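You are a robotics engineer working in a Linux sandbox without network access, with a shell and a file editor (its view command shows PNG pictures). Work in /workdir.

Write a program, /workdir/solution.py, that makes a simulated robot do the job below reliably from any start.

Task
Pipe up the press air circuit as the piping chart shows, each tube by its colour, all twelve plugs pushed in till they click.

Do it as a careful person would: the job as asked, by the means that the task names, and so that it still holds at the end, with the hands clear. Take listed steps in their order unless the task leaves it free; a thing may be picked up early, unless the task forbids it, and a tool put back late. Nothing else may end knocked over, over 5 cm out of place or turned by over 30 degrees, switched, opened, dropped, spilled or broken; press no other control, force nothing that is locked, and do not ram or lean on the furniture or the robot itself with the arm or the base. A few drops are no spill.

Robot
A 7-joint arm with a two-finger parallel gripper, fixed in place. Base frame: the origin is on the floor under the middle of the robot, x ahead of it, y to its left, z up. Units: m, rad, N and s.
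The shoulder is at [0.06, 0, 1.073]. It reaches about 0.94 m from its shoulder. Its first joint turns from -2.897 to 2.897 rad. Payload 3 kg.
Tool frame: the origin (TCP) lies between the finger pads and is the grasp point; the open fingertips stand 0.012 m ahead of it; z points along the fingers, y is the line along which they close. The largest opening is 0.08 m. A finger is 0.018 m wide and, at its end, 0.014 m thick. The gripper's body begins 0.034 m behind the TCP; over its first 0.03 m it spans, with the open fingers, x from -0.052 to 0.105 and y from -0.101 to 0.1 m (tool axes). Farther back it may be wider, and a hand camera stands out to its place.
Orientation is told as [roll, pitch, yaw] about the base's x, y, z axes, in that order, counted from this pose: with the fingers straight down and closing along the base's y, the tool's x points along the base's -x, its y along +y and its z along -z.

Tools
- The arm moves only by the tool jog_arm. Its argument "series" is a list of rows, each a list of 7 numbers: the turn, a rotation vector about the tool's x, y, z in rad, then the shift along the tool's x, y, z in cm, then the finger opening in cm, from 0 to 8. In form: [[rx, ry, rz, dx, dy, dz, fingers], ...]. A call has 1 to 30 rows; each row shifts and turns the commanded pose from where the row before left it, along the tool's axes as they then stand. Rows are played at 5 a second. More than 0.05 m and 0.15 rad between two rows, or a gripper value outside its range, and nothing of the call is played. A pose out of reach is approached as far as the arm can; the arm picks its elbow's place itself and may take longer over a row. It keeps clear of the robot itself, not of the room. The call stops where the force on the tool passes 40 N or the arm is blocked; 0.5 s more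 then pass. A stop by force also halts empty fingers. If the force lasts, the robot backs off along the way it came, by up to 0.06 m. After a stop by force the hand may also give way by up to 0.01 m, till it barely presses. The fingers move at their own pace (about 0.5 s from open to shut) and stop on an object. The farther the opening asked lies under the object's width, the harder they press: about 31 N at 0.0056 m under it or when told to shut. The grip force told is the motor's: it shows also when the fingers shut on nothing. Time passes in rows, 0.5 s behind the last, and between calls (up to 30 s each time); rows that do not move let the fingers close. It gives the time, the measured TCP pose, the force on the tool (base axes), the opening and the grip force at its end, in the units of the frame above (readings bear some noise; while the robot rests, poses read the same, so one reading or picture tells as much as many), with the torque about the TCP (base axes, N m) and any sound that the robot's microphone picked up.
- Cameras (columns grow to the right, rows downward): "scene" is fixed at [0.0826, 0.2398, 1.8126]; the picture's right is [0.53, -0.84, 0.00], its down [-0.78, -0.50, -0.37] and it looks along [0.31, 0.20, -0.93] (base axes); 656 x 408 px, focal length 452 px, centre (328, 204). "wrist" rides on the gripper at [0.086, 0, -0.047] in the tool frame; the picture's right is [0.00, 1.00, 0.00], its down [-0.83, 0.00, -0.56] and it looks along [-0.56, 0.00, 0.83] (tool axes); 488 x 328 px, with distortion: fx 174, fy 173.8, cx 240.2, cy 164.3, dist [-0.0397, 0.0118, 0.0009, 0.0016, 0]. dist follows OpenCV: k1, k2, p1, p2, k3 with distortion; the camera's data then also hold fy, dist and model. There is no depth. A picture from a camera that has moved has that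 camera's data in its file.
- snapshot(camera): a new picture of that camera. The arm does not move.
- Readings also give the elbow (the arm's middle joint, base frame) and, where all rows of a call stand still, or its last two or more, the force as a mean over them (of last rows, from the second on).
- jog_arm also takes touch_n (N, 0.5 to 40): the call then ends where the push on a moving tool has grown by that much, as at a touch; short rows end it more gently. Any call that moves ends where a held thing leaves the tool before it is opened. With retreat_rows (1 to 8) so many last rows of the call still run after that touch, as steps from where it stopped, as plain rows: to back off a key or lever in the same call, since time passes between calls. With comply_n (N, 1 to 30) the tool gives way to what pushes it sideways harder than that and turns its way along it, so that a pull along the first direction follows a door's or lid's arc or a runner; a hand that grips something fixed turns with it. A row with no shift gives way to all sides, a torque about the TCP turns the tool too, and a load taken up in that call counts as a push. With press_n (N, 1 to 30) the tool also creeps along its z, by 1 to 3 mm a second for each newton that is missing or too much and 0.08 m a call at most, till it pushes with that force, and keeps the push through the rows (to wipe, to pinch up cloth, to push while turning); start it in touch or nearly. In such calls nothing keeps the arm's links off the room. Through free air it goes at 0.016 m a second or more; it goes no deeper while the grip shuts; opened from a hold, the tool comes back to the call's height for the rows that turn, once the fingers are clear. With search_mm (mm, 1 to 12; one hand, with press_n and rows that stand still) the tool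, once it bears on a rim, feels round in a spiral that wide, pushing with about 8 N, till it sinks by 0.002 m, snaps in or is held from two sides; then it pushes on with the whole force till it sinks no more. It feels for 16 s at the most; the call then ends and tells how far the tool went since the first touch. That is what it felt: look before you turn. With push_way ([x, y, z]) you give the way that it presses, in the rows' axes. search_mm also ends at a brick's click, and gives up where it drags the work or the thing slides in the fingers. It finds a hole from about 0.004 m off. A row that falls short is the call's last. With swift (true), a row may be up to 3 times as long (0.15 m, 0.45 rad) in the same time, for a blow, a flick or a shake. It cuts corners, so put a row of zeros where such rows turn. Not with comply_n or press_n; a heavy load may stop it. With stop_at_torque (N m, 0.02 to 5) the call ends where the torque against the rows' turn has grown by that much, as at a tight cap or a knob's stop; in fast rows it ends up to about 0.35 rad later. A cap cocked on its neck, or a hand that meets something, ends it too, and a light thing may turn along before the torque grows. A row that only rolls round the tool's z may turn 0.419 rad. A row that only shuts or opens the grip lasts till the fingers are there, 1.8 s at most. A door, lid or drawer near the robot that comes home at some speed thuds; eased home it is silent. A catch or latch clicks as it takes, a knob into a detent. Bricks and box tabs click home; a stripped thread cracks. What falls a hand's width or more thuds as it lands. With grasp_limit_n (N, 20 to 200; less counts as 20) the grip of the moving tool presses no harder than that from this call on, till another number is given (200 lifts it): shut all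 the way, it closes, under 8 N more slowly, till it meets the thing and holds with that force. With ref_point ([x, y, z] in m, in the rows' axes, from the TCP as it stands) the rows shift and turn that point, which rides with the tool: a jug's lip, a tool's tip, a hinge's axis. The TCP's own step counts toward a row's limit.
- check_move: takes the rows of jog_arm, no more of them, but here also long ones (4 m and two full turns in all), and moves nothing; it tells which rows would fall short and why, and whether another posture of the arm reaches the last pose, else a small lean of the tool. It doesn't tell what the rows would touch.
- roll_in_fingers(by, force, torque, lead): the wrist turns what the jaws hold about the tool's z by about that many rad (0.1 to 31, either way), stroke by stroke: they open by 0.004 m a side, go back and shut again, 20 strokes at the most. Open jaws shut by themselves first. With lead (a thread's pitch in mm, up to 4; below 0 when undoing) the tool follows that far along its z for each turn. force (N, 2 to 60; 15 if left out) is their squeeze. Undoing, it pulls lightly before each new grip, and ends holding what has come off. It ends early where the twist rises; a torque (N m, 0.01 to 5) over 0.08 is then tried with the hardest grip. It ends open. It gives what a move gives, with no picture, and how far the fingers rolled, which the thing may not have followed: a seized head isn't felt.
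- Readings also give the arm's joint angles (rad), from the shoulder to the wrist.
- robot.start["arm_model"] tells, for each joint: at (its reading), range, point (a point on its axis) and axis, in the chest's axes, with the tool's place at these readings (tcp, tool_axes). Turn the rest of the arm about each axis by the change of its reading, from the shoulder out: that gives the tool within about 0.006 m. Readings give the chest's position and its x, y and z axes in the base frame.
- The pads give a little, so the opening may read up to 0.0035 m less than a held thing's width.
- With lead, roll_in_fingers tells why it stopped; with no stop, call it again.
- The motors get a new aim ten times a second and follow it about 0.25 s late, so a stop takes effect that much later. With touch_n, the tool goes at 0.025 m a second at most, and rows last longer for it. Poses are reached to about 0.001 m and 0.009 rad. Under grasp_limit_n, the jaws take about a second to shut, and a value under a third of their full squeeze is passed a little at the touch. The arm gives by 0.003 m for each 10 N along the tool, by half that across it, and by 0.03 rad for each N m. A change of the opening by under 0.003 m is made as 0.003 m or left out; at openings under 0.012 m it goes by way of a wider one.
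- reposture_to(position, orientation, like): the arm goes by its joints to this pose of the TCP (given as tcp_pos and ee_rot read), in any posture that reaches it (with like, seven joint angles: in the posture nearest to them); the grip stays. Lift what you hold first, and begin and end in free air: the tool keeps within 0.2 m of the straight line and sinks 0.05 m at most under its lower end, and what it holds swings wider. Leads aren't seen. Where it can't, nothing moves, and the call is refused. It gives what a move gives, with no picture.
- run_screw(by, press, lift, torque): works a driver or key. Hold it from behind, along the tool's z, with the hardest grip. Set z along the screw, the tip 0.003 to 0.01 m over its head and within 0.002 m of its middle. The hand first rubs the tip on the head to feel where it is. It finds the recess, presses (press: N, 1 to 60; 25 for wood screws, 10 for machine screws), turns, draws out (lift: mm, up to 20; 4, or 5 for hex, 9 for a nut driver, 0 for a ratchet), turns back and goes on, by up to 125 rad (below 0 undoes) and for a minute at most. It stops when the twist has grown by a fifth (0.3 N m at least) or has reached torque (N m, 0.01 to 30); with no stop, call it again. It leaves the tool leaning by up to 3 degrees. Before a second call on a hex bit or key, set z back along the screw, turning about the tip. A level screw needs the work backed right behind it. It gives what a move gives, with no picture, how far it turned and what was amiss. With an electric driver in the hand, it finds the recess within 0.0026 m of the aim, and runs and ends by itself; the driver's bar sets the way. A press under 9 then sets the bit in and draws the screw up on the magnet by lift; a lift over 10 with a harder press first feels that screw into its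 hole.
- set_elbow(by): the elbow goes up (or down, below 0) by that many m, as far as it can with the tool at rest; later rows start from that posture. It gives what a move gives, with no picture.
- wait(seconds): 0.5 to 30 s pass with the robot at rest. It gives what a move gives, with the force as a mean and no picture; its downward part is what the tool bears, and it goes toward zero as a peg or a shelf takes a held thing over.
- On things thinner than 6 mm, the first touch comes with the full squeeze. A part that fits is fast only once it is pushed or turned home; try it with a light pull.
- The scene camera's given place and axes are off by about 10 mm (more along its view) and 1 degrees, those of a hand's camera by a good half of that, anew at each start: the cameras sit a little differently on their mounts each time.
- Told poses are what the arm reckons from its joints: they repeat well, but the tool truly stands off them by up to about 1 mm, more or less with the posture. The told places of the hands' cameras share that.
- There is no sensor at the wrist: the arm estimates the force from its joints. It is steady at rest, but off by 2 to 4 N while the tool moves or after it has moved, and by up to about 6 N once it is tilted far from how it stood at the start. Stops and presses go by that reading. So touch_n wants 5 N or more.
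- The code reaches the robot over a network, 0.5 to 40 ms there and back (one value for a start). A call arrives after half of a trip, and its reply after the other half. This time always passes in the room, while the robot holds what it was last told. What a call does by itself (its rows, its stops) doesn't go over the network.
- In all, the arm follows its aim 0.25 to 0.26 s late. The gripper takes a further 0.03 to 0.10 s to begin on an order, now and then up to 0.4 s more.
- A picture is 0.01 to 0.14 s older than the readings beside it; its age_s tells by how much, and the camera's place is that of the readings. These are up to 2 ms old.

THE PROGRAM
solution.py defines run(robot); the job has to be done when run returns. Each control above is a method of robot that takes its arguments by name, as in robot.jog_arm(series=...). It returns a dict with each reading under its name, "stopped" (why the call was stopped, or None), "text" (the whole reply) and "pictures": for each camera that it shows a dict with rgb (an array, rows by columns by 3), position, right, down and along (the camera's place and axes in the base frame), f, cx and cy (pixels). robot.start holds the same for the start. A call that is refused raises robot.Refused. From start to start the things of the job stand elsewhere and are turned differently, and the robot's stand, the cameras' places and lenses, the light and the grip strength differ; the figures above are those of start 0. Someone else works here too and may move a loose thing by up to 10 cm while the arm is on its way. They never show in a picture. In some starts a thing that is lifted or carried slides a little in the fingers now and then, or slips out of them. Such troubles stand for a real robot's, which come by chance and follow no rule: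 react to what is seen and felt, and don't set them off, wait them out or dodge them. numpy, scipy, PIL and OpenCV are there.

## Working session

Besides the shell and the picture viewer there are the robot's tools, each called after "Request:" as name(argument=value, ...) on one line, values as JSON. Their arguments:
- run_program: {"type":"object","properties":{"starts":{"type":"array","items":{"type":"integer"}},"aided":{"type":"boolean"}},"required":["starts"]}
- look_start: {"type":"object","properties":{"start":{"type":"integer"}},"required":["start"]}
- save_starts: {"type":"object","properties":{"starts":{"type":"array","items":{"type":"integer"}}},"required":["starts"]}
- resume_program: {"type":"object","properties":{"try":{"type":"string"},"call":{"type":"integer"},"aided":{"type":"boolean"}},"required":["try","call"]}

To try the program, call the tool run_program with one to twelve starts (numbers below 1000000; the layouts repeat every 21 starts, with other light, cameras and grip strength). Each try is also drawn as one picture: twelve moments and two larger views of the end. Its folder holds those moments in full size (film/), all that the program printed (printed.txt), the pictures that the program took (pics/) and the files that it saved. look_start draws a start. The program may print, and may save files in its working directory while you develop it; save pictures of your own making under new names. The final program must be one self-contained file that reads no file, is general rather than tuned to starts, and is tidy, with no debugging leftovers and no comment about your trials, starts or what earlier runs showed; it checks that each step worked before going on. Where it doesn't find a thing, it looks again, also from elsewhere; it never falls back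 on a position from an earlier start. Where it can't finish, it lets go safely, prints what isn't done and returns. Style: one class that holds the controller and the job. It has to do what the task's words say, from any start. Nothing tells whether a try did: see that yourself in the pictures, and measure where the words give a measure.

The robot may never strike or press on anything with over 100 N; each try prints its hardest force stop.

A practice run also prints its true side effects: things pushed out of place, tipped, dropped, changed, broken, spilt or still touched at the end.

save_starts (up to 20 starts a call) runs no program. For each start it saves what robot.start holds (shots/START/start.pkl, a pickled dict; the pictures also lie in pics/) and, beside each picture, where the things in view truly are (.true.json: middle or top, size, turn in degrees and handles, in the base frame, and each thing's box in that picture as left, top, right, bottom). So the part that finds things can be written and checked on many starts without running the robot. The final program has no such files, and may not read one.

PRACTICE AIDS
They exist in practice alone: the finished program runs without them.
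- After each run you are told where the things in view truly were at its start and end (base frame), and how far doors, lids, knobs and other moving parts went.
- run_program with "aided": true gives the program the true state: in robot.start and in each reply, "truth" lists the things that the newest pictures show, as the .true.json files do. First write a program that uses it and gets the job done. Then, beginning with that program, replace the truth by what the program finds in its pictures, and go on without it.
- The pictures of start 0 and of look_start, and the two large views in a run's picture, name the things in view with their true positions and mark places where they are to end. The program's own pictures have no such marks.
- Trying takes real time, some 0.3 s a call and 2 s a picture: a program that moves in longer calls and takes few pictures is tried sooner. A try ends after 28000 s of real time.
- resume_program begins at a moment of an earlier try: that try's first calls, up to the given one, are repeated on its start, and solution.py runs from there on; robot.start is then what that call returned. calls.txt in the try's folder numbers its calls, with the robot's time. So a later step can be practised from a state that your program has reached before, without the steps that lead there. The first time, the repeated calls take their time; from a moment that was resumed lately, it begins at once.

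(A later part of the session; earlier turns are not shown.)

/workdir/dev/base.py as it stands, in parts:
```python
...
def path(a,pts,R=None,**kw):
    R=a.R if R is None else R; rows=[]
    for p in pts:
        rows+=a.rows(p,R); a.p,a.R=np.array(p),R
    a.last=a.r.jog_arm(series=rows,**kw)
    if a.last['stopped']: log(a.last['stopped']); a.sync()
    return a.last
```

```bash
cd /workdir && sed -n 920,1293p solution.py
```

```text
            chain.append(spots.pop())
        steps = np.diff([spot[0] + 1j * spot[1] for spot, _ in chain])
        headings = np.pi + np.unwrap(np.angle(-steps))
        lengths = np.cumsum(np.abs(steps)) - 0.03
        count = np.sum(np.cumprod((np.abs(steps) < 0.07) & (lengths < TAIL_LENGTH)))
        return [(*chain[i + 1], lengths[i], headings[i:count].mean()) for i in range(count)]

    def swing(self, colour, tries):
        """Take a half-connected tube well out from its port and lay it nearly straight, to where its plug is free."""
        port = next(port for port in self.ports_of(colour) if port in self.seated)
        root, slants, plans = tail_point(port, 0.0, 0.0)[0], self.tail_slants(colour, port), []
        for spot, heading, length, onward in self.trace_tail(colour, port):
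            reach = max(np.linalg.norm((spot - root)[:2]), 0.9 * length)
            for cost, grasp in self.tube_grasps(colour, spot, heading) if length > 0.1 else ():
                cost += 20 * abs(length - 0.21) + 2.0 * self.blocked(colour, spot, heading)
                for crowding, slant in slants:
                    place = tail_point(port, slant, reach)[0]
                    turn = tail_point(port, slant, (reach + TAIL_LENGTH) / 2)[1] - onward
                    idle = np.linalg.norm((place - spot)[:2]) < 0.08 * reach
                    goal = hand_pose(place + grasp[2] * UP, grasp[3] + turn, 0.0)
                    way = [at_height(goal, PORT_Z + 0.17 * reach)]
                    plans.append((cost + crowding + 1.5 * idle, spot, grasp, way, goal))
        return self.tidied.count((colour, "swing")) < tries and self.shift(colour, "swing", plans)

    def loose_places(self, colour):
        """Costs and places for the middle of a loose tube that is laid along the row, well in from the table's edge."""
        room, line = self.room_from(colour), np.outer(np.linspace(-0.9, 0.9, 15), [0.0, HALF_TUBE, 0.0])
        for middle in level_grid((self.edge + 0.1, -0.16), (-0.28, 0.29), 0.0, 0.02).reshape(-1, 3):
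            free = room(middle + line)
            yield -5 * (free[0] + free[-1] + free.mean()), middle

    def middle_of(self, colour):
        """The middle of a loose tube, measured from a plug where one shows, since its other end may be hidden."""
        tube = self.tubes[colour]
        if not tube.plugs:
            return tube.points.mean(0)
        reach = STEM + np.linalg.norm(tube.points - tube.plugs[0].front, axis=1)
        return tube.points[np.abs(reach - HALF_TUBE).argmin()]

    def loose_holds(self, colour, cramped):
        """Costs, spots and grasps on a loose tube, none inside a loop, each with how far ahead its middle lies."""
        for spot, heading in self.tube_spots(colour):
            blocked, rest = self.blocked(colour, spot, heading), self.middle_of(colour) - spot
            if (cramped or not blocked) and np.isinf(self.free_run(colour, spot, 0.011)):
                for cost, grasp in self.tube_grasps(colour, spot, heading):
                    awry = np.copysign(np.linalg.norm(rest), rest @ direction(grasp[3]))
                    yield cost + 20 * abs(awry) + 2.0 * blocked, spot, grasp, awry

    def relay(self, colour, tries, cramped=False):
        """Take a loose tube near its middle and lay it where its plugs are free.

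        It is carried hanging clear of the loops; its longer end comes down first and is paid out, so as not to fold.
        """
        places, plans = list(self.loose_places(colour)), []
        for cost, spot, grasp, awry in sorted(self.loose_holds(colour, cramped), key=lambda hold: hold[0])[:6]:
            for (crowding, middle), heading in product(places, (-np.pi / 2, np.pi / 2)):
                landing = at_height(hand_pose(middle, heading, 0.0), HALF_DROOP + abs(awry) + 0.01)
                goal = at_height(shifted(landing, -awry * direction(heading)), grasp[2])
                way = [shifted(landing, 0.06 * UP), landing, landing, at_height(goal, HALF_DROOP)]
                effort = 0.15 * np.linalg.norm((goal - grasp)[:4])
                plans.append((cost + crowding + effort, spot, grasp, way, goal))
        return self.tidied.count((colour, "relay")) < tries and self.shift(colour, "relay", plans)

    def locate(self, colour, spot, grasp):
        """Where a tube truly runs past a spot, at whatever height, from where two sights of it cross."""
        cell = 0.0008
        grid = grid_round(spot, 0.14, 0.005, cell)
        across, heights, _ = level_grid((-0.035, 0.035), (0.0, 0.075), 0.0, cell).reshape(-1, 3).T
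        section = spot * [1, 1, 0] + np.outer(across, sideways(grasp[3])) + np.outer(heights, UP)
        for view in self.side_views(spot, grasp, 0.11):
            cells = (along_rays(view.place, section, 0.005) - grid[0, 0])[:, :2] / cell
            mask = drop_specks(tube_masks(view, grid, self.edge)[colour], 80)
            section = section[ndimage.map_coordinates(mask, cells.T, order=0)]
        if len(section) < 10:
            raise Setback(f"the {colour} tube is not where it was seen")
        nearest = section[np.linalg.norm(section - spot, axis=1).argmin()]
        return section[np.linalg.norm(section - nearest, axis=1) < 0.02].mean(0)

    def shift(self, colour, kind, plans):
        """Move a tube by the cheapest feasible plan (cost, spot, grasp, way, goal); False if there is none."""
        for _, spot, grasp, way, goal in sorted(plans, key=lambda plan: plan[0]):
            crossing = np.linspace(at_height(grasp, way[0][2]), way[0], 5)
            if self.reaches(goal) and all(map(clears_blocks, [*crossing, goal])):
                break
        else:
            return False
        print(f"laying the {colour} tube where its plugs are free")
        self.tidied.append((colour, kind))
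        self.failed_spots.append(spot)
        self.opening = JAW
        grasp = self.descend(tube_grasp(self.locate(colour, spot, grasp), grasp[3]))
        if not 0.002 < self.set_fingers(0.0) < 0.008:
            raise Setback(f"the fingers did not get the {colour} tube alone")
        lift = max(way[0][2], grasp[2] + 0.005)
        self.move(at_height(grasp, lift), at_height(way[0], lift), *way[1:], shifted(goal, 0.022 * UP), step=0.03)
        self.lower(shifted(goal, 0.002 * UP))
        self.let_go()
        return True

    # -- one plug

    def measure(self, colour, plug):
        """Look closely at a plug from two sides; returns its pose, and checks the room for the fingers."""
        point = grip_point(plug)
        grid = grid_round(point, 0.07, PLUG_RADIUS, 0.0004)
        outlines, strangers, seen = [], [], []
        for view in self.side_views(point, self.plug_grasp(colour, plug), 0.07):
            masks = tube_masks(view, grid, self.edge)
            body = ndimage.binary_fill_holes(drop_specks(ndimage.binary_closing(masks[colour], iterations=2), 300))
            outlines.append((view.place, sharp_edges(view, grid, body)))
            strangers.append(np.any([drop_specks(masks[name], 150) for name in COLOURS if name != colour], 0))
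            seen += [(-p.score, p, view.place) for p in find_plugs(body, masks["brass"], grid)
                     if np.cos(p.heading - plug.heading) > 0.9 and np.linalg.norm(p.front - plug.front) < 0.025]
        fitted = fit_plug(*cheapest(seen)[1:], outlines) if seen else None
        if fitted is None or fitted.cover < 120:
            raise Setback(f"the {colour} plug is not where it was seen")
        in_the_way, across = grid[strangers[0] & strangers[1]][:, :2], JAW / 2 + FINGER_THICK - 0.002
        if points_in_box(in_the_way, grip_point(fitted), fitted.heading, (-0.009, 0.009), across) > 60:
            raise Setback(f"another tube is in the way at the {colour} plug")
        return fitted

    def pick(self, colour, plug):
        """Grip a plug; returns the grasp pose, and the stem's tip and the plug's tilt as the hand holds them."""
        self.opening = JAW
        plug = self.measure(colour, plug)
        grasp = self.plug_grasp(colour, plug)
        if not clears_blocks(shifted(grasp, [-0.003, 0, 0])):
            raise Setback(f"the {colour} plug lies too near the blocks")
        if self.descend(grasp)[2] > grasp[2] + 0.0025:
            raise Setback(f"the fingers did not get down round the {colour} plug")
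        if not self.holds_plug(self.set_fingers(0.0)):
            raise Setback(f"the fingers missed the {colour} plug")
        held = self.pose()
        plug.front, plug.heading = grip_point(plug), held[3]
        tip = hand_axes(held).T @ (plug.front + (GRIP_BACK + STEM) * plug_axis(plug) - held[:3]) * [1, 0, 1]
        return held, SimpleNamespace(tip=tip, tilt=held[4] - plug.pitch)

    @staticmethod
    def holds_plug(width):
        return 0.0105 < width < 0.0155

    def carry_path(self, colour, held, ready):
        """The way from the grasp to the port.

        A first plug lifts its tube clear, sets the far plug down where it has room and pays the tube out from there.
        """
        ports, over = self.open_ports(colour), at_height(ready, 0.10)
        if len(ports) == 1:
            return [at_height(held, 0.06), at_height((held + over) / 2, 0.10), over, ready]
        peeled = at_height(shifted(held, -0.08 * direction(held[3])), HANG_Z)
        peeled[0] = -0.12 + 0.15 * min(np.cos(held[3]), 0.0)
        end = tail_point(ports[0], self.tail_slants(colour, ports[0])[0][1] + TAIL_SPRING)[0]
        heading = np.arctan2(ready[1] - end[1], ready[0] - end[0])
        laying = [hand_pose(end + length * direction(heading) + z * UP, heading, ready[4])
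                  for length, z in ((0.11, HANG_Z), (0.11, 0.25), (0.21, 0.19))]
        arriving = hand_pose(over[:3], heading, over[4])
        return [at_height(held, 0.05), peeled, *laying, arriving, at_height(ready, 0.08), ready]

    def connect(self, colour, plug):
        port = self.open_ports(colour)[0]
        self.failed_spots.append(grip_point(plug))
        held, hold = self.pick(colour, plug)
        square = hand_pose([0.0, PORT_Y[port], PORT_Z], 0.0, max(hold.tilt, WORK_TILT - 0.02))
        square = shifted(square, -hand_axes(square) @ hold.tip)
        path = self.carry_path(colour, held, shifted(square, [-0.014, 0, 0]))
        self.move(*path, step=0.035)
        if self.insert(port, square):
            self.seated.append(port)
            self.failed_spots.pop()
            self.note_click(port)
        else:
            print(f"the {colour} plug did not go into {PORT_NAMES[port]}; putting it back")
            self.play([shifted(self.aim, [-0.012, 0, 0])])
            self.move(*path[::-1], at_height(held, 0.035), step=0.035)
            self.lower(shifted(held, 0.003 * UP))
        self.let_go()

    def note_click(self, port):
        print(f"{self.piping[port]} plug {'clicked into' if self.clicked else 'gave no click in'} {PORT_NAMES[port]}")
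        (self.unclicked.discard if self.clicked else self.unclicked.add)(port)

    def tap(self, square, spot, face):
        """Come in at a spot, always by the same path, till the plug bears; returns its depth and true spot."""
        def at(x, y=0.0, z=0.0):
            return shifted(square, [x, spot[0] + y, spot[1] + z])

        if not self.holds_plug(self.reading["gripper_width"]):
            raise Setback("the plug slipped in the fingers")
        back = shifted(self.aim, [min(0.0, square[0] + face - 0.005 - self.aim[0]), 0, 0])
        run_up = at(face - 0.009, 0.003, 0.003)
        if self.play([back, run_up, run_up, at(face - 0.005), at(face - 0.003)]):
            raise Setback("the hand met something in front of the port")
        self.aim[0] = self.pose()[0]
        for depth in face + np.arange(0.0032, 0.024, 0.0015):
            stopped = self.play([at(depth)], step=0.0025)
            landed = (self.pose() - square)[:3]
            if stopped or self.clicked or depth - landed[0] > 0.002:
                break
        return landed[0], landed[1:]

    def find_hole(self, square):
        """Feel for the hole, likeliest place first; returns the face's depth and the spot, or None.

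        The fingers centre the plug well, but the tube may have tipped it up between them.
        """
        cell, play = 0.00025, 0.0009
        spots = level_grid((-0.005, 0.0051), (-0.011, 0.0061), 0.0, cell)[..., :2]
        expected = np.median(self.hole_offsets + [np.array([0.0, -0.0007])] * 2, 0)
        aside, above = np.moveaxis(spots - expected, -1, 0)
        belief = (1 + (aside / 0.0012) ** 2) ** -2.5 / (1 + (above / np.where(above < 0, 0.0016, 0.0011)) ** 2)
        self.aim = self.pose()
        wanted = expected + [0.003, 0.002]
        face, landed = self.tap(square, wanted, -0.002)
        drift = landed - wanted
        for _ in range(24):
            if self.clicked:
                return face, landed
            wanted = spots[np.unravel_index(ndimage.gaussian_filter(belief, 0.6 * play / cell).argmax(), belief.shape)]
            depth, landed = self.tap(square, wanted - drift, face)
            if depth > face + 0.002:
                self.hole_offsets.append(landed)
                return face, landed
            drift += 0.7 * (landed - wanted)
            face = min(face, depth) + 0.3 * max(depth - face, 0.0)
            belief *= 1 - 0.95 / (1 + (np.linalg.norm(spots - landed, axis=-1) / play) ** 6)
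        return None

    def push(self, line):
        """Push ever harder toward a pose, keeping to its line and circling so that the plug doesn't jam."""
        circle = 0.002 * np.array([[0, 0, -1], [0, -1, 0], [0, 0, 1], [0, 1, 0], [0, 0, -1], [0, 0, 1]])
        for _ in range(20):
            if self.clicked or self.pose()[0] > line[0] or self.push_felt() > 30:
                break
            aside = np.clip(self.aim - line + 0.7 * (line - self.pose()), -0.003, 0.003)[1:3]
            centre = np.r_[self.aim[0] + 0.0014, line[1:3] + aside, line[3:]]
            if self.play([shifted(centre, shift) for shift in circle if self.push_felt() > 18] + [centre]):
                break
        self.play([np.r_[min(self.aim[0], self.pose()[0] + 0.001), self.pose()[1:3], self.aim[3:]]])

    def behind(self, port):
        """The pose astride the tube behind a plug; at a far port the hand leans more, to reach."""
        pose = hand_pose([-0.05, PORT_Y[port], PORT_Z], 0.0, 0.15)
        return pose if self.reaches(shifted(pose, [0.01, 0, 0])) else hand_pose(pose[:3], 0.0, WORK_TILT)

    def press_from_behind(self, port, rises):
        """Shut the fingers on the tube and push on the sleeve's shoulder; False if no tube comes out of the port."""
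        found = False
        for rise in rises:
            behind = shifted(self.behind(port), rise * UP)
            self.set_fingers(JAW)
            self.aim = self.pose()
            self.play([behind, behind], step=0.01)
            if self.set_fingers(0.0) > 0.002:
                found = True
                self.push(shifted(behind, [0.015, 0, 0]))
            if self.clicked:
                break
        return found

    def insert(self, port, square):
        """Bring the held plug into its port; False if it is still in the hand and outside."""
        self.clicked = False
        found = self.find_hole(square)
        if found is None:
            return False
        face, (y, z) = found
        usual = np.clip(z, -0.002, 0.0005)
        self.push(shifted(square, [face + STEM + 0.004, y, z - usual + 0.0005]))
        if not self.clicked and not self.press_from_behind(port, PRESS_RISES):
            raise Setback(f"the plug did not stay in {PORT_NAMES[port]}")
        return True

    def let_go(self):
        """Open just enough to pass between neighbouring plugs, and rise."""
        self.set_fingers(JAW)
        self.aim = self.pose()
        rise = max(0.02, TRAVEL_Z - self.aim[2])
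        self.play([shifted(self.aim, [-0.002, 0, 0.02]), shifted(self.aim, [-0.006, 0, rise])])

    def recover(self):
        """After a setback: put down whatever is held, low over the table, and rise."""
        self.aim = self.pose()
        if self.opening == 0 and self.reading["gripper_width"] > 0.002 and self.aim[2] > 0.03:
            if self.holds_plug(self.reading["gripper_width"]):
                clear = at_height(self.aim, max(self.aim[2], 0.10))
                heading = np.clip(clear[3], *(self.bearing(clear) + WRIST_TURN + [0.8, -0.8]))
                x = np.clip(clear[0], self.edge + 0.08, -0.13)
                place = hand_pose([x, *clear[1:3]], heading, min(clear[4], 0.25))
                self.play([clear, place, at_height(place, 0.06)], step=0.03)
            self.lower(at_height(self.pose(), 0.022))
        self.let_go()

    # -- the job

    def press_again(self, port):
        """Press a doubtful plug home, but not so often as to kink its tube; False if it turns out to be gone."""
        unclicked = port in self.unclicked
        if self.pressed.count(port) >= (3 if unclicked else 1):
            return True
        self.pressed.append(port)
        self.clicked, self.opening = False, JAW
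        self.travel(shifted(self.behind(port), 0.025 * UP))
        present = self.press_from_behind(port, PRESS_RISES if unclicked else PRESS_RISES[:1])
        if self.clicked:
            self.note_click(port)
        self.let_go()
        return present

    def gaps_at(self, ports, x):
        view = self.look_from(hand_pose([x, PORT_Y[ports].mean(), 0.14], 0.0, 0.0))
        return {port: port_gap(view, port, self.piping[port], self.edge) for port in ports}

    def inspect(self, ports):
        """Look at the plugs in these ports and press home those that stand proud; True if all was well."""
        self.opening = 0.08
        gaps = {}
        for block in BLOCKS:
            if set(block) & set(ports):
                gaps.update(self.gaps_at([port for port in block if port in ports], -0.005))
        for port in [port for port, gap in gaps.items() if gap > SEATED_GAP]:
            gaps[port] = min(gaps[port], self.gaps_at([port], -0.02)[port])
        faults = [port for port, gap in gaps.items() if gap > SEATED_GAP or port in self.unclicked]
        for port in faults:
            if np.isinf(gaps[port]) or not self.press_again(port):
                print(f"the {self.piping[port]} plug has come out of {PORT_NAMES[port]}")
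                self.seated.remove(port)
        return not faults

    def attempt(self, action, *arguments):
        """The result of an action; after a setback, None, with the hand empty and up."""
        try:
            return action(*arguments)
        except (Setback, self.robot.Refused) as setback:
            print(f"{setback}; looking again")
            self.recover()
            return None

    def work_once(self):
        """Take the job a step on, or else inspect it; True once it is done or no inspection brings it any further."""
        self.mind_posture()
        if len(self.seated) < 12:
            self.inspect(self.tail_ports())
            self.survey()
            if self.step():
                return False
        if self.inspections == 4:
            return True
        self.inspections += 1
        self.failed_spots.clear()
        return self.inspect(self.seated) and len(self.seated) == 12

    def report(self):
        undone = [name for port, name in enumerate(PORT_NAMES) if port not in self.seated or port in self.unclicked]
        print(f"not done: no plug has clicked into {', '.join(undone)}" if undone else "all twelve plugs are home")

    def run(self):
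        try:
            if not self.find_row():
                print("the row of ports was not found")
            elif not self.study_chart():
                print("the chart could not be read")
            else:
                for _ in range(70):
                    if self.attempt(self.work_once):
                        break
            self.travel(REST if self.piping else at_height(self.pose(), REST[2]))
        except (Setback, self.robot.Refused) as setback:
            print(f"{setback}; stopping")
            self.let_go()
        self.report()


def run(robot):
    PressPiping(robot).run()
```

Request:
run_program(starts=[349902,273653,267880,657517,843453,202304,767142,911981,387383])

```text
start 349902: the program ran to its end; ended at 618 s after 439 calls; force stops 0; side effects: none; picture: runs/044_start349902/film.png
truly, at the start (base frame, m): yellow air tube middle [0.209, 0.638, 0.744]; yellow plug middle [0.092, 0.739, 0.747], turned -133.0 degrees; yellow plug middle [0.325, 0.538, 0.747], turned 51.0 degrees; blue air tube middle [0.338, 0.566, 0.744]; blue plug middle [0.294, 0.712, 0.747], turned 12.0 degrees; blue plug middle [0.401, 0.426, 0.747], turned -152.0 degrees; red air tube middle [0.357, 0.598, 0.746]; red plug middle [0.214, 0.654, 0.747], turned -111.0 degrees; red plug middle [0.501, 0.546, 0.747], turned 67.0 degrees; green air tube middle [0.549, 0.363, 0.744]; green plug middle [0.464, 0.491, 0.747], turned 34.0 degrees; green plug middle [0.638, 0.239, 0.747], turned -144.0 degrees; black air tube middle [0.632, 0.224, 0.744]; black plug middle [0.515, 0.324, 0.747], turned 50.0 degrees; black plug middle [0.749, 0.124, 0.747], turned -132.0 degrees; white air tube middle [0.694, 0.283, 0.744]
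truly, at the end (base frame, m): yellow air tube middle [0.34, 0.64, 0.77]; yellow plug middle [0.442, 0.647, 0.776], turned 75.0 degrees; yellow plug middle [0.354, 0.736, 0.776], turned 135.0 degrees; blue air tube middle [0.434, 0.541, 0.769]; blue plug middle [0.468, 0.622, 0.776], turned -43.0 degrees; blue plug middle [0.523, 0.567, 0.776], turned 173.0 degrees; red air tube middle [0.314, 0.67, 0.775]; red plug middle [0.417, 0.673, 0.776], turned 136.0 degrees; red plug middle [0.312, 0.778, 0.776], turned 135.0 degrees; green air tube middle [0.652, 0.34, 0.775]; green plug middle [0.633, 0.456, 0.776], turned 137.0 degrees; green plug middle [0.764, 0.326, 0.776], turned 124.0 degrees; black air tube middle [0.629, 0.346, 0.768]; black plug middle [0.659, 0.431, 0.776], turned -16.0 degrees; black plug middle [0.722, 0.368, 0.776], turned -147.0 degrees; white air tube middle [0.518, 0.455, 0.769]
white plug clicked into tray valve P
white plug clicked into manifold TRAY
laying the green tube where its plugs are free
black plug clicked into tray cylinder IN
black plug clicked into tray valve B
yellow plug clicked into ram valve B
yellow plug clicked into ram cylinder UP
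blue plug clicked into manifold RAM
blue plug clicked into ram valve P
red plug clicked into ram valve A
red plug clicked into ram cylinder DOWN
green plug clicked into tray cylinder OUT
green plug clicked into tray valve A
all twelve plugs are home

start 273653: the program ran to its end; ended at 601 s after 430 calls; force stops 0; side effects: none; picture: runs/044_start273653/film.png
truly, at the start (base frame, m): yellow air tube middle [0.182, 0.662, 0.744]; yellow plug middle [0.038, 0.717, 0.747], turned -112.0 degrees; yellow plug middle [0.325, 0.607, 0.747], turned 69.0 degrees; blue air tube middle [0.18, 0.607, 0.746]; blue plug middle [0.121, 0.749, 0.747], turned -151.0 degrees; blue plug middle [0.241, 0.467, 0.748], turned 8.0 degrees; red air tube middle [0.222, 0.553, 0.746]; red plug middle [0.077, 0.604, 0.748], turned -104.0 degrees; red plug middle [0.366, 0.499, 0.747], turned 64.0 degrees; green air tube middle [0.45, 0.25, 0.747]; green plug middle [0.378, 0.385, 0.747], turned -148.0 degrees; green plug middle [0.522, 0.114, 0.747], turned 24.0 degrees; black air tube middle [0.428, 0.26, 0.744]; black plug middle [0.286, 0.318, 0.747], turned 65.0 degrees; black plug middle [0.574, 0.212, 0.747], turned -107.0 degrees; white air tube middle [0.533, 0.297, 0.744]
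truly, at the end (base frame, m): yellow air tube middle [0.304, 0.604, 0.772]; yellow plug middle [0.407, 0.612, 0.776], turned 88.0 degrees; yellow plug middle [0.319, 0.701, 0.776], turned 127.0 degrees; blue air tube middle [0.405, 0.496, 0.774]; blue plug middle [0.487, 0.531, 0.776], turned 140.0 degrees; blue plug middle [0.432, 0.586, 0.776], turned 135.0 degrees; red air tube middle [0.278, 0.634, 0.772]; red plug middle [0.276, 0.742, 0.776], turned 136.0 degrees; red plug middle [0.381, 0.638, 0.776], turned 133.0 degrees; green air tube middle [0.617, 0.306, 0.77]; green plug middle [0.599, 0.421, 0.776], turned 138.0 degrees; green plug middle [0.729, 0.291, 0.776], turned 132.0 degrees; black air tube middle [0.595, 0.31, 0.776]; black plug middle [0.686, 0.332, 0.776], turned -47.0 degrees; black plug middle [0.624, 0.396, 0.777], turned 112.0 degrees; white air tube middle [0.483, 0.42, 0.768]
white plug clicked into tray valve P
white plug clicked into manifold TRAY
red plug clicked into ram valve A
red plug clicked into ram cylinder DOWN
blue plug clicked into manifold RAM
blue plug clicked into ram valve P
yellow plug clicked into ram valve B
yellow plug clicked into ram cylinder UP
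green plug clicked into tray cylinder OUT
green plug clicked into tray valve A
black plug clicked into tray cylinder IN
black plug clicked into tray valve B
all twelve plugs are home

start 267880: the program ran to its end; ended at 726 s after 498 calls; force stops 0; side effects: none; picture: runs/044_start267880/film.png
truly, at the start (base frame, m): yellow air tube middle [0.169, 0.542, 0.744]; yellow plug middle [0.065, 0.655, 0.747], turned -138.0 degrees; yellow plug middle [0.273, 0.429, 0.747], turned 43.0 degrees; blue air tube middle [0.23, 0.598, 0.744]; blue plug middle [0.114, 0.698, 0.747], turned 50.0 degrees; blue plug middle [0.346, 0.497, 0.747], turned -132.0 degrees; red air tube middle [0.399, 0.575, 0.744]; red plug middle [0.275, 0.666, 0.747], turned -127.0 degrees; red plug middle [0.523, 0.485, 0.747], turned 54.0 degrees; green air tube middle [0.439, 0.271, 0.744]; green plug middle [0.334, 0.383, 0.747], turned 44.0 degrees; green plug middle [0.545, 0.16, 0.747], turned -138.0 degrees; black air tube middle [0.523, 0.399, 0.744]; black plug middle [0.413, 0.506, 0.747], turned 44.0 degrees; black plug middle [0.638, 0.297, 0.747], turned -132.0 degrees; white air tube middle [0.567, 0.375, 0.747]
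truly, at the end (base frame, m): yellow air tube middle [0.339, 0.64, 0.771]; yellow plug middle [0.442, 0.648, 0.776], turned 130.0 degrees; yellow plug middle [0.354, 0.736, 0.776], turned 133.0 degrees; blue air tube middle [0.434, 0.541, 0.769]; blue plug middle [0.468, 0.623, 0.776], turned -45.0 degrees; blue plug middle [0.523, 0.567, 0.776], turned -100.0 degrees; red air tube middle [0.308, 0.676, 0.768]; red plug middle [0.417, 0.673, 0.776], turned -41.0 degrees; red plug middle [0.312, 0.779, 0.776], turned 138.0 degrees; green air tube middle [0.648, 0.345, 0.768]; green plug middle [0.763, 0.326, 0.776], turned -39.0 degrees; green plug middle [0.634, 0.457, 0.776], turned -115.0 degrees; black air tube middle [0.629, 0.346, 0.772]; black plug middle [0.721, 0.368, 0.776], turned 132.0 degrees; black plug middle [0.658, 0.431, 0.776], turned 130.0 degrees; white air tube middle [0.526, 0.448, 0.775]
drawing the red tube away from the blocks
blue plug clicked into manifold RAM
laying the blue tube where its plugs are free
blue plug clicked into ram valve P
red plug clicked into ram valve A
laying the red tube where its plugs are free
red plug clicked into ram cylinder DOWN
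yellow plug clicked into ram valve B
yellow plug clicked into ram cylinder UP
green plug clicked into tray cylinder OUT
green plug clicked into tray valve A
drawing the black tube away from the blocks
laying the white tube where its plugs are free
black plug clicked into tray cylinder IN
black plug clicked into tray valve B
white plug clicked into tray valve P
white plug clicked into manifold TRAY
all twelve plugs are home

start 657517: the program ran to its end; ended at 763 s after 522 calls; force stops 0; side effects: none; picture: runs/044_start657517/film.png
truly, at the start (base frame, m): yellow air tube middle [0.187, 0.353, 0.744]; yellow plug middle [0.062, 0.442, 0.747], turned -127.0 degrees; yellow plug middle [0.312, 0.263, 0.747], turned 55.0 degrees; blue air tube middle [0.167, 0.628, 0.744]; blue plug middle [0.084, 0.757, 0.747], turned 33.0 degrees; blue plug middle [0.249, 0.498, 0.747], turned -148.0 degrees; red air tube middle [0.302, 0.434, 0.744]; red plug middle [0.166, 0.506, 0.747], turned -119.0 degrees; red plug middle [0.438, 0.363, 0.747], turned 63.0 degrees; green air tube middle [0.458, 0.052, 0.744]; green plug middle [0.362, 0.173, 0.747], turned 39.0 degrees; green plug middle [0.553, -0.068, 0.747], turned -143.0 degrees; black air tube middle [0.603, 0.138, 0.744]; black plug middle [0.486, 0.239, 0.747], turned 50.0 degrees; black plug middle [0.719, 0.038, 0.747], turned -132.0 degrees; white air tube middle [0.553, 0.251, 0.744]
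truly, at the end (base frame, m): yellow air tube middle [0.269, 0.498, 0.77]; yellow plug middle [0.372, 0.506, 0.776], turned 139.0 degrees; yellow plug middle [0.283, 0.594, 0.775], turned 148.0 degrees; blue air tube middle [0.363, 0.399, 0.769]; blue plug middle [0.452, 0.425, 0.776], turned -48.0 degrees; blue plug middle [0.397, 0.48, 0.776], turned -79.0 degrees; red air tube middle [0.238, 0.535, 0.766]; red plug middle [0.347, 0.532, 0.776], turned 79.0 degrees; red plug middle [0.241, 0.637, 0.775], turned 145.0 degrees; green air tube middle [0.578, 0.204, 0.768]; green plug middle [0.694, 0.185, 0.776], turned 84.0 degrees; green plug middle [0.563, 0.315, 0.776], turned 143.0 degrees; black air tube middle [0.559, 0.203, 0.771]; black plug middle [0.588, 0.289, 0.776], turned -47.0 degrees; black plug middle [0.651, 0.227, 0.776], turned -128.0 degrees; white air tube middle [0.449, 0.315, 0.77]
drawing the blue tube away from the blocks
drawing the white tube away from the blocks
blue plug clicked into manifold RAM
blue plug clicked into ram valve P
red plug clicked into ram valve A
laying the red tube where its plugs are free
red plug clicked into ram cylinder DOWN
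yellow plug clicked into ram valve B
yellow plug clicked into ram cylinder UP
green plug clicked into tray cylinder OUT
green plug clicked into tray valve A
white plug clicked into tray valve P
white plug clicked into manifold TRAY
drawing the black tube away from the blocks
black plug clicked into tray cylinder IN
black plug clicked into tray valve B
all twelve plugs are home

start 843453: the program ran to its end; ended at 703 s after 495 calls; force stops 0; side effects: none; picture: runs/044_start843453/film.png
truly, at the start (base frame, m): yellow air tube middle [0.16, 0.549, 0.744]; yellow plug middle [0.299, 0.483, 0.747], turned 65.0 degrees; blue air tube middle [0.336, 0.547, 0.747]; blue plug middle [0.303, 0.697, 0.747], turned -164.0 degrees; blue plug middle [0.377, 0.399, 0.747], turned 15.0 degrees; red air tube middle [0.28, 0.651, 0.744]; red plug middle [0.138, 0.708, 0.747], turned -112.0 degrees; red plug middle [0.42, 0.587, 0.747], turned 64.0 degrees; green air tube middle [0.67, 0.128, 0.744]; green plug middle [0.591, 0.26, 0.747], turned 32.0 degrees; green plug middle [0.747, -0.005, 0.747], turned -152.0 degrees; black air tube middle [0.455, 0.233, 0.744]; black plug middle [0.382, 0.369, 0.747], turned 29.0 degrees; black plug middle [0.523, 0.096, 0.747], turned -156.0 degrees; white air tube middle [0.524, 0.17, 0.747]; white plug middle [0.378, 0.219, 0.747], turned -103.0 degrees
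truly, at the end (base frame, m): yellow air tube middle [0.34, 0.569, 0.771]; yellow plug middle [0.443, 0.577, 0.776], turned 128.0 degrees; yellow plug middle [0.354, 0.665, 0.776], turned 138.0 degrees; blue air tube middle [0.441, 0.464, 0.774]; blue plug middle [0.467, 0.551, 0.776], turned 135.0 degrees; blue plug middle [0.524, 0.496, 0.776], turned 136.0 degrees; red air tube middle [0.308, 0.605, 0.769]; red plug middle [0.416, 0.602, 0.776], turned 126.0 degrees; red plug middle [0.312, 0.707, 0.776], turned 131.0 degrees; green air tube middle [0.647, 0.274, 0.772]; green plug middle [0.764, 0.255, 0.776], turned -31.0 degrees; green plug middle [0.633, 0.385, 0.776], turned 137.0 degrees; black air tube middle [0.63, 0.275, 0.767]; black plug middle [0.658, 0.36, 0.776], turned -41.0 degrees; black plug middle [0.722, 0.298, 0.776], turned -79.0 degrees; white air tube middle [0.519, 0.385, 0.77]
red plug clicked into ram valve A
red plug clicked into ram cylinder DOWN
blue plug clicked into manifold RAM
blue plug clicked into ram valve P
yellow plug clicked into ram valve B
yellow plug clicked into ram cylinder UP
green plug clicked into tray cylinder OUT
laying the green tube where its plugs are free
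laying the green tube where its plugs are free
laying the green tube where its plugs are free
white plug clicked into tray valve P
white plug clicked into manifold TRAY
black plug clicked into tray cylinder IN
black plug clicked into tray valve B
green plug clicked into tray valve A
all twelve plugs are home

start 202304: the program ran to its end; ended at 839 s after 567 calls; force stops 0; side effects: none; picture: runs/044_start202304/film.png
truly, at the start (base frame, m): yellow air tube middle [0.217, 0.524, 0.744]; yellow plug middle [0.109, 0.634, 0.747], turned -137.0 degrees; yellow plug middle [0.325, 0.415, 0.747], turned 45.0 degrees; blue air tube middle [0.274, 0.685, 0.744]; blue plug middle [0.169, 0.798, 0.747], turned 46.0 degrees; blue plug middle [0.378, 0.572, 0.747], turned -139.0 degrees; red air tube middle [0.277, 0.603, 0.744]; red plug middle [0.206, 0.739, 0.747], turned 31.0 degrees; red plug middle [0.342, 0.464, 0.747], turned -157.0 degrees; green air tube middle [0.521, 0.341, 0.744]; green plug middle [0.417, 0.454, 0.747], turned 43.0 degrees; green plug middle [0.624, 0.228, 0.747], turned -138.0 degrees; black air tube middle [0.516, 0.229, 0.744]; black plug middle [0.402, 0.332, 0.747], turned 48.0 degrees; black plug middle [0.63, 0.126, 0.747], turned -133.0 degrees; white air tube middle [0.643, 0.283, 0.744]
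truly, at the end (base frame, m): yellow air tube middle [0.34, 0.641, 0.771]; yellow plug middle [0.354, 0.736, 0.776], turned -44.0 degrees; yellow plug middle [0.443, 0.648, 0.776], turned -56.0 degrees; blue air tube middle [0.441, 0.533, 0.774]; blue plug middle [0.523, 0.567, 0.776], turned 144.0 degrees; blue plug middle [0.468, 0.623, 0.776], turned 73.0 degrees; red air tube middle [0.308, 0.676, 0.768]; red plug middle [0.417, 0.673, 0.776], turned 113.0 degrees; red plug middle [0.311, 0.779, 0.776], turned 135.0 degrees; green air tube middle [0.647, 0.345, 0.772]; green plug middle [0.633, 0.456, 0.776], turned -43.0 degrees; green plug middle [0.764, 0.326, 0.776], turned -63.0 degrees; black air tube middle [0.629, 0.347, 0.766]; black plug middle [0.659, 0.432, 0.776], turned -44.0 degrees; black plug middle [0.722, 0.368, 0.776], turned -147.0 degrees; white air tube middle [0.519, 0.456, 0.769]
drawing the blue tube away from the blocks
white plug clicked into tray valve P
laying the white tube where its plugs are free
white plug clicked into manifold TRAY
blue plug clicked into manifold RAM
laying the blue tube where its plugs are free
blue plug clicked into ram valve P
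red plug clicked into ram valve A
laying the red tube where its plugs are free
laying the red tube where its plugs are free
laying the red tube where its plugs are free
black plug clicked into tray cylinder IN
black plug clicked into tray valve B
green plug clicked into tray cylinder OUT
green plug clicked into tray valve A
yellow plug clicked into ram valve B
yellow plug clicked into ram cylinder UP
red plug clicked into ram cylinder DOWN
all twelve plugs are home

start 767142: the program ran to its end; ended at 767 s after 523 calls; force stops 0; side effects: none; picture: runs/044_start767142/film.png
truly, at the start (base frame, m): yellow air tube middle [0.166, 0.618, 0.744]; yellow plug middle [0.098, 0.756, 0.747], turned 27.0 degrees; yellow plug middle [0.241, 0.484, 0.747], turned -152.0 degrees; blue air tube middle [0.283, 0.521, 0.744]; blue plug middle [0.221, 0.661, 0.747], turned 20.0 degrees; blue plug middle [0.36, 0.388, 0.747], turned -147.0 degrees; red air tube middle [0.392, 0.636, 0.744]; red plug middle [0.278, 0.739, 0.747], turned -133.0 degrees; red plug middle [0.506, 0.534, 0.747], turned 48.0 degrees; green air tube middle [0.512, 0.327, 0.744]; green plug middle [0.444, 0.465, 0.747], turned 26.0 degrees; green plug middle [0.578, 0.188, 0.747], turned -159.0 degrees; black air tube middle [0.653, 0.214, 0.745]; black plug middle [0.517, 0.285, 0.747], turned 45.0 degrees; black plug middle [0.792, 0.149, 0.747], turned -114.0 degrees; white air tube middle [0.582, 0.254, 0.747]
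truly, at the end (base frame, m): yellow air tube middle [0.339, 0.64, 0.771]; yellow plug middle [0.442, 0.647, 0.776], turned 133.0 degrees; yellow plug middle [0.354, 0.736, 0.776], turned 135.0 degrees; blue air tube middle [0.433, 0.54, 0.769]; blue plug middle [0.467, 0.622, 0.776], turned -46.0 degrees; blue plug middle [0.523, 0.566, 0.776], turned -84.0 degrees; red air tube middle [0.308, 0.676, 0.768]; red plug middle [0.417, 0.673, 0.776], turned -39.0 degrees; red plug middle [0.311, 0.778, 0.776], turned -83.0 degrees; green air tube middle [0.647, 0.345, 0.772]; green plug middle [0.633, 0.457, 0.776], turned -47.0 degrees; green plug middle [0.763, 0.326, 0.776], turned -114.0 degrees; black air tube middle [0.629, 0.346, 0.766]; black plug middle [0.658, 0.431, 0.776], turned -42.0 degrees; black plug middle [0.722, 0.368, 0.776], turned -47.0 degrees; white air tube middle [0.519, 0.455, 0.769]
drawing the red tube away from the blocks
white plug clicked into tray valve P
white plug clicked into manifold TRAY
black plug clicked into tray cylinder IN
black plug clicked into tray valve B
green plug clicked into tray cylinder OUT
green plug clicked into tray valve A
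blue plug clicked into manifold RAM
blue plug clicked into ram valve P
red plug clicked into ram valve A
red plug clicked into ram cylinder DOWN
yellow plug clicked into ram valve B
yellow plug clicked into ram cylinder UP
all twelve plugs are home

start 911981: the program ran to its end; ended at 671 s after 482 calls; force stops 0; side effects: none; picture: runs/044_start911981/film.png
truly, at the start (base frame, m): yellow air tube middle [0.207, 0.617, 0.744]; yellow plug middle [0.082, 0.706, 0.747], turned -127.0 degrees; yellow plug middle [0.332, 0.528, 0.747], turned 55.0 degrees; blue air tube middle [0.294, 0.465, 0.744]; blue plug middle [0.155, 0.531, 0.747], turned 65.0 degrees; blue plug middle [0.432, 0.399, 0.747], turned -116.0 degrees; red air tube middle [0.344, 0.541, 0.744]; red plug middle [0.229, 0.643, 0.747], turned -132.0 degrees; red plug middle [0.46, 0.441, 0.747], turned 49.0 degrees; green air tube middle [0.528, 0.164, 0.744]; green plug middle [0.425, 0.278, 0.747], turned 42.0 degrees; green plug middle [0.631, 0.05, 0.747], turned -139.0 degrees; black air tube middle [0.576, 0.226, 0.744]; black plug middle [0.489, 0.352, 0.747], turned 35.0 degrees; black plug middle [0.664, 0.1, 0.747], turned -146.0 degrees; white air tube middle [0.636, 0.245, 0.744]
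truly, at the end (base frame, m): yellow air tube middle [0.375, 0.604, 0.771]; yellow plug middle [0.478, 0.612, 0.776], turned 124.0 degrees; yellow plug middle [0.39, 0.701, 0.776], turned 135.0 degrees; blue air tube middle [0.469, 0.505, 0.767]; blue plug middle [0.503, 0.587, 0.776], turned -33.0 degrees; blue plug middle [0.558, 0.531, 0.776], turned -140.0 degrees; red air tube middle [0.344, 0.641, 0.768]; red plug middle [0.347, 0.743, 0.776], turned -47.0 degrees; red plug middle [0.452, 0.638, 0.776], turned -97.0 degrees; green air tube middle [0.683, 0.31, 0.772]; green plug middle [0.799, 0.291, 0.776], turned -40.0 degrees; green plug middle [0.669, 0.421, 0.776], turned 157.0 degrees; black air tube middle [0.665, 0.311, 0.766]; black plug middle [0.694, 0.396, 0.776], turned -42.0 degrees; black plug middle [0.758, 0.333, 0.776], turned 147.0 degrees; white air tube middle [0.554, 0.42, 0.77]
white plug clicked into tray valve P
white plug clicked into manifold TRAY
red plug clicked into ram valve A
laying the red tube where its plugs are free
red plug clicked into ram cylinder DOWN
yellow plug clicked into ram valve B
laying the yellow tube where its plugs are free
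yellow plug clicked into ram cylinder UP
black plug clicked into tray cylinder IN
black plug clicked into tray valve B
blue plug clicked into manifold RAM
blue plug clicked into ram valve P
green plug clicked into tray cylinder OUT
green plug clicked into tray valve A
all twelve plugs are home

start 387383: the program ran to its end; ended at 785 s after 536 calls; force stops 0; side effects: none; picture: runs/044_start387383/film.png
truly, at the start (base frame, m): yellow air tube middle [0.102, 0.657, 0.744]; yellow plug middle [-0.026, 0.742, 0.747], turned -125.0 degrees; yellow plug middle [0.23, 0.573, 0.747], turned 57.0 degrees; blue air tube middle [0.122, 0.548, 0.744]; blue plug middle [0.018, 0.661, 0.747], turned 43.0 degrees; blue plug middle [0.226, 0.435, 0.747], turned -138.0 degrees; red air tube middle [0.161, 0.68, 0.744]; red plug middle [0.039, 0.773, 0.747], turned -128.0 degrees; red plug middle [0.283, 0.587, 0.747], turned 53.0 degrees; green air tube middle [0.341, 0.238, 0.744]; green plug middle [0.237, 0.352, 0.747], turned 43.0 degrees; green plug middle [0.444, 0.125, 0.747], turned -139.0 degrees; black air tube middle [0.584, 0.226, 0.744]; black plug middle [0.462, 0.32, 0.747], turned 53.0 degrees; black plug middle [0.705, 0.132, 0.747], turned -129.0 degrees; white air tube middle [0.451, 0.27, 0.744]
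truly, at the end (base frame, m): yellow air tube middle [0.233, 0.604, 0.772]; yellow plug middle [0.336, 0.612, 0.776], turned 137.0 degrees; yellow plug middle [0.248, 0.7, 0.776], turned 128.0 degrees; blue air tube middle [0.328, 0.506, 0.771]; blue plug middle [0.417, 0.531, 0.776], turned 141.0 degrees; blue plug middle [0.362, 0.587, 0.776], turned 133.0 degrees; red air tube middle [0.202, 0.64, 0.77]; red plug middle [0.31, 0.637, 0.776], turned 133.0 degrees; red plug middle [0.206, 0.743, 0.776], turned 132.0 degrees; green air tube middle [0.541, 0.309, 0.772]; green plug middle [0.527, 0.421, 0.776], turned -47.0 degrees; green plug middle [0.657, 0.29, 0.776], turned -106.0 degrees; black air tube middle [0.524, 0.312, 0.766]; black plug middle [0.616, 0.333, 0.776], turned 129.0 degrees; black plug middle [0.553, 0.396, 0.775], turned 140.0 degrees; white air tube middle [0.413, 0.421, 0.769]
red plug clicked into ram valve A
red plug clicked into ram cylinder DOWN
yellow plug clicked into ram valve B
yellow plug clicked into ram cylinder UP
black plug clicked into tray cylinder IN
laying the black tube where its plugs are free
laying the black tube where its plugs are free
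laying the black tube where its plugs are free
blue plug clicked into manifold RAM
blue plug clicked into ram valve P
laying the white tube where its plugs are free
black plug clicked into tray valve B
white plug clicked into tray valve P
laying the white tube where its plugs are free
white plug clicked into manifold TRAY
green plug clicked into tray cylinder OUT
green plug clicked into tray valve A
all twelve plugs are home
```

```bash
cd /workdir && ls runs/044_start349902 && ls runs/044_start349902/pics | tail -14 && ls runs/044_start349902/film && cat dev/pics.py
```

```text
calls.txt
film
film.png
pics
printed.txt
solution.py
452_wrist.json
452_wrist.png
454_wrist.json
454_wrist.png
476_wrist.json
476_wrist.png
478_wrist.json
478_wrist.png
480_wrist.json
480_wrist.png
482_wrist.json
482_wrist.png
484_wrist.json
484_wrist.png
00_0s.png
01_27s.png
02_62s.png
03_85s.png
04_109s.png
05_138s.png
06_193s.png
07_242s.png
08_308s.png
09_382s.png
10_505s.png
11_618s.png
import cv2, numpy as np, glob, sys, os
d=sys.argv[1]
snaps=[int(l.split()[0]) for l in open(f'runs/{d}/calls.txt') if 'snapshot' in l]
files=sorted(glob.glob(f'runs/{d}/pics/*_wrist.png'),key=lambda f:int(os.path.basename(f).split('_')[0]))[1:]
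m=dict(zip(snaps[-len(files):],files))
ims=[]
for n in map(int,sys.argv[2:]):
    i=cv2.resize(cv2.imread(m[n]),None,fx=1.3,fy=1.3,interpolation=cv2.INTER_CUBIC); cv2.putText(i,str(n),(5,20),0,0.7,(0,0,255),2); ims.append(i)
if len(ims)%2: ims.append(0*ims[0])
cv2.imwrite('v/b.png',np.vstack([np.hstack(ims[i:i+2]) for i in range(0,len(ims),2)]))
```

View /workdir/runs/044_start202304/film.png

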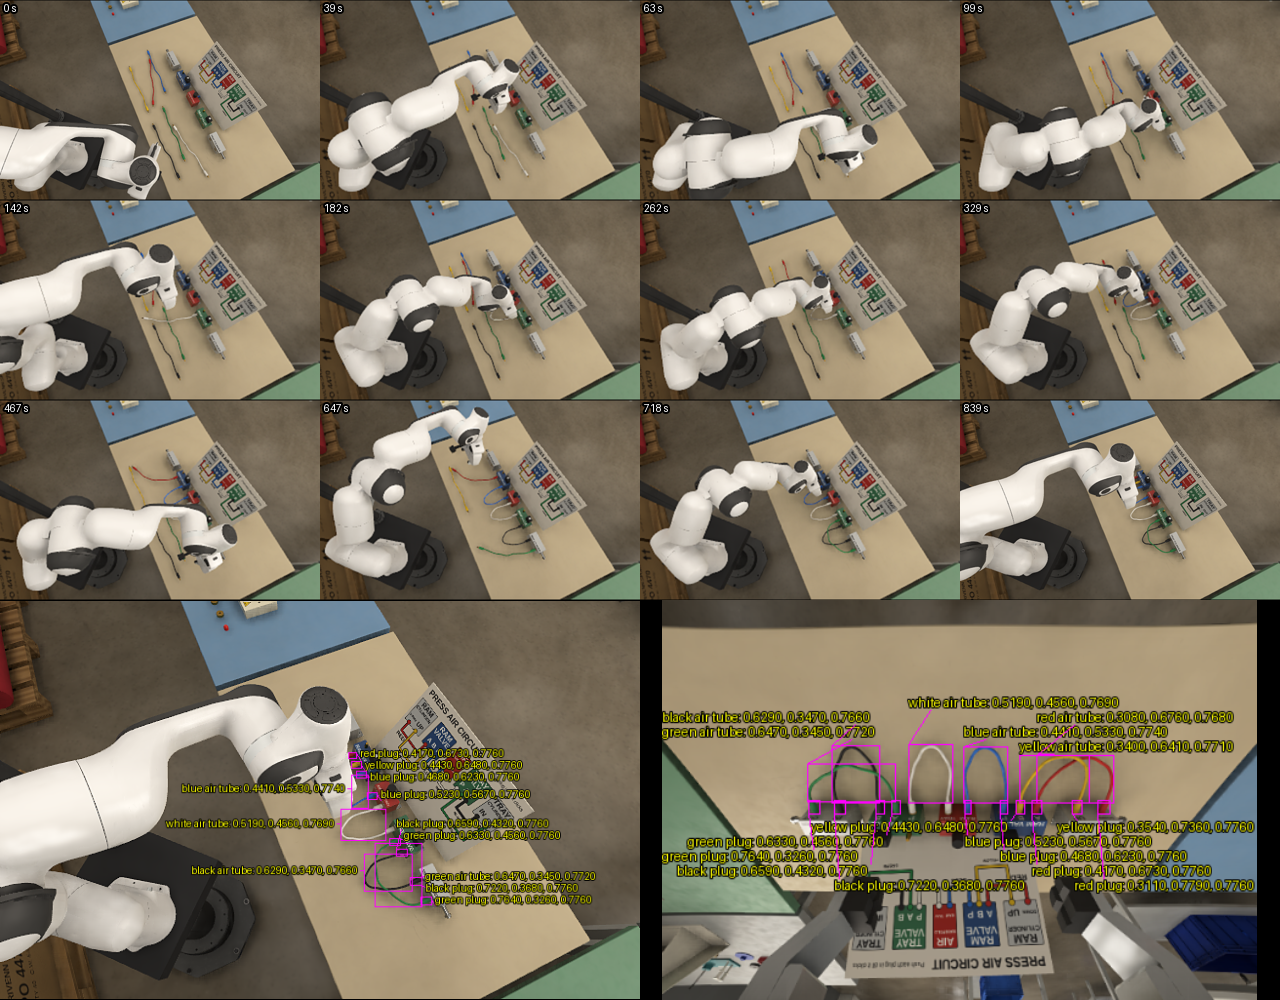

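```bash
cd /workdir && cat > dev/white.py <<'E'
import cv2, numpy as np, glob, sys, os
rows=[]
for d in sorted(glob.glob(f'runs/{sys.argv[1]}_start*')):
    files=sorted(glob.glob(f'{d}/pics/*_wrist.png'),key=lambda f:int(os.path.basename(f).split('_')[0]))
    ims=[cv2.resize(cv2.imread(f)[95:205,164:324],None,fx=1.5,fy=1.5,interpolation=cv2.INTER_CUBIC) for f in files[-5:]]
    row=np.hstack(ims); cv2.putText(row,d.split('start')[1],(5,18),0,0.6,(0,0,255),2); rows.append(row)
h=(len(rows)+1)//2
cv2.imwrite('v/a.png',np.vstack(rows[:h])); cv2.imwrite('v/b.png',np.vstack(rows[h:]))
E
python dev/white.py 044
```

```text
(no output)
```

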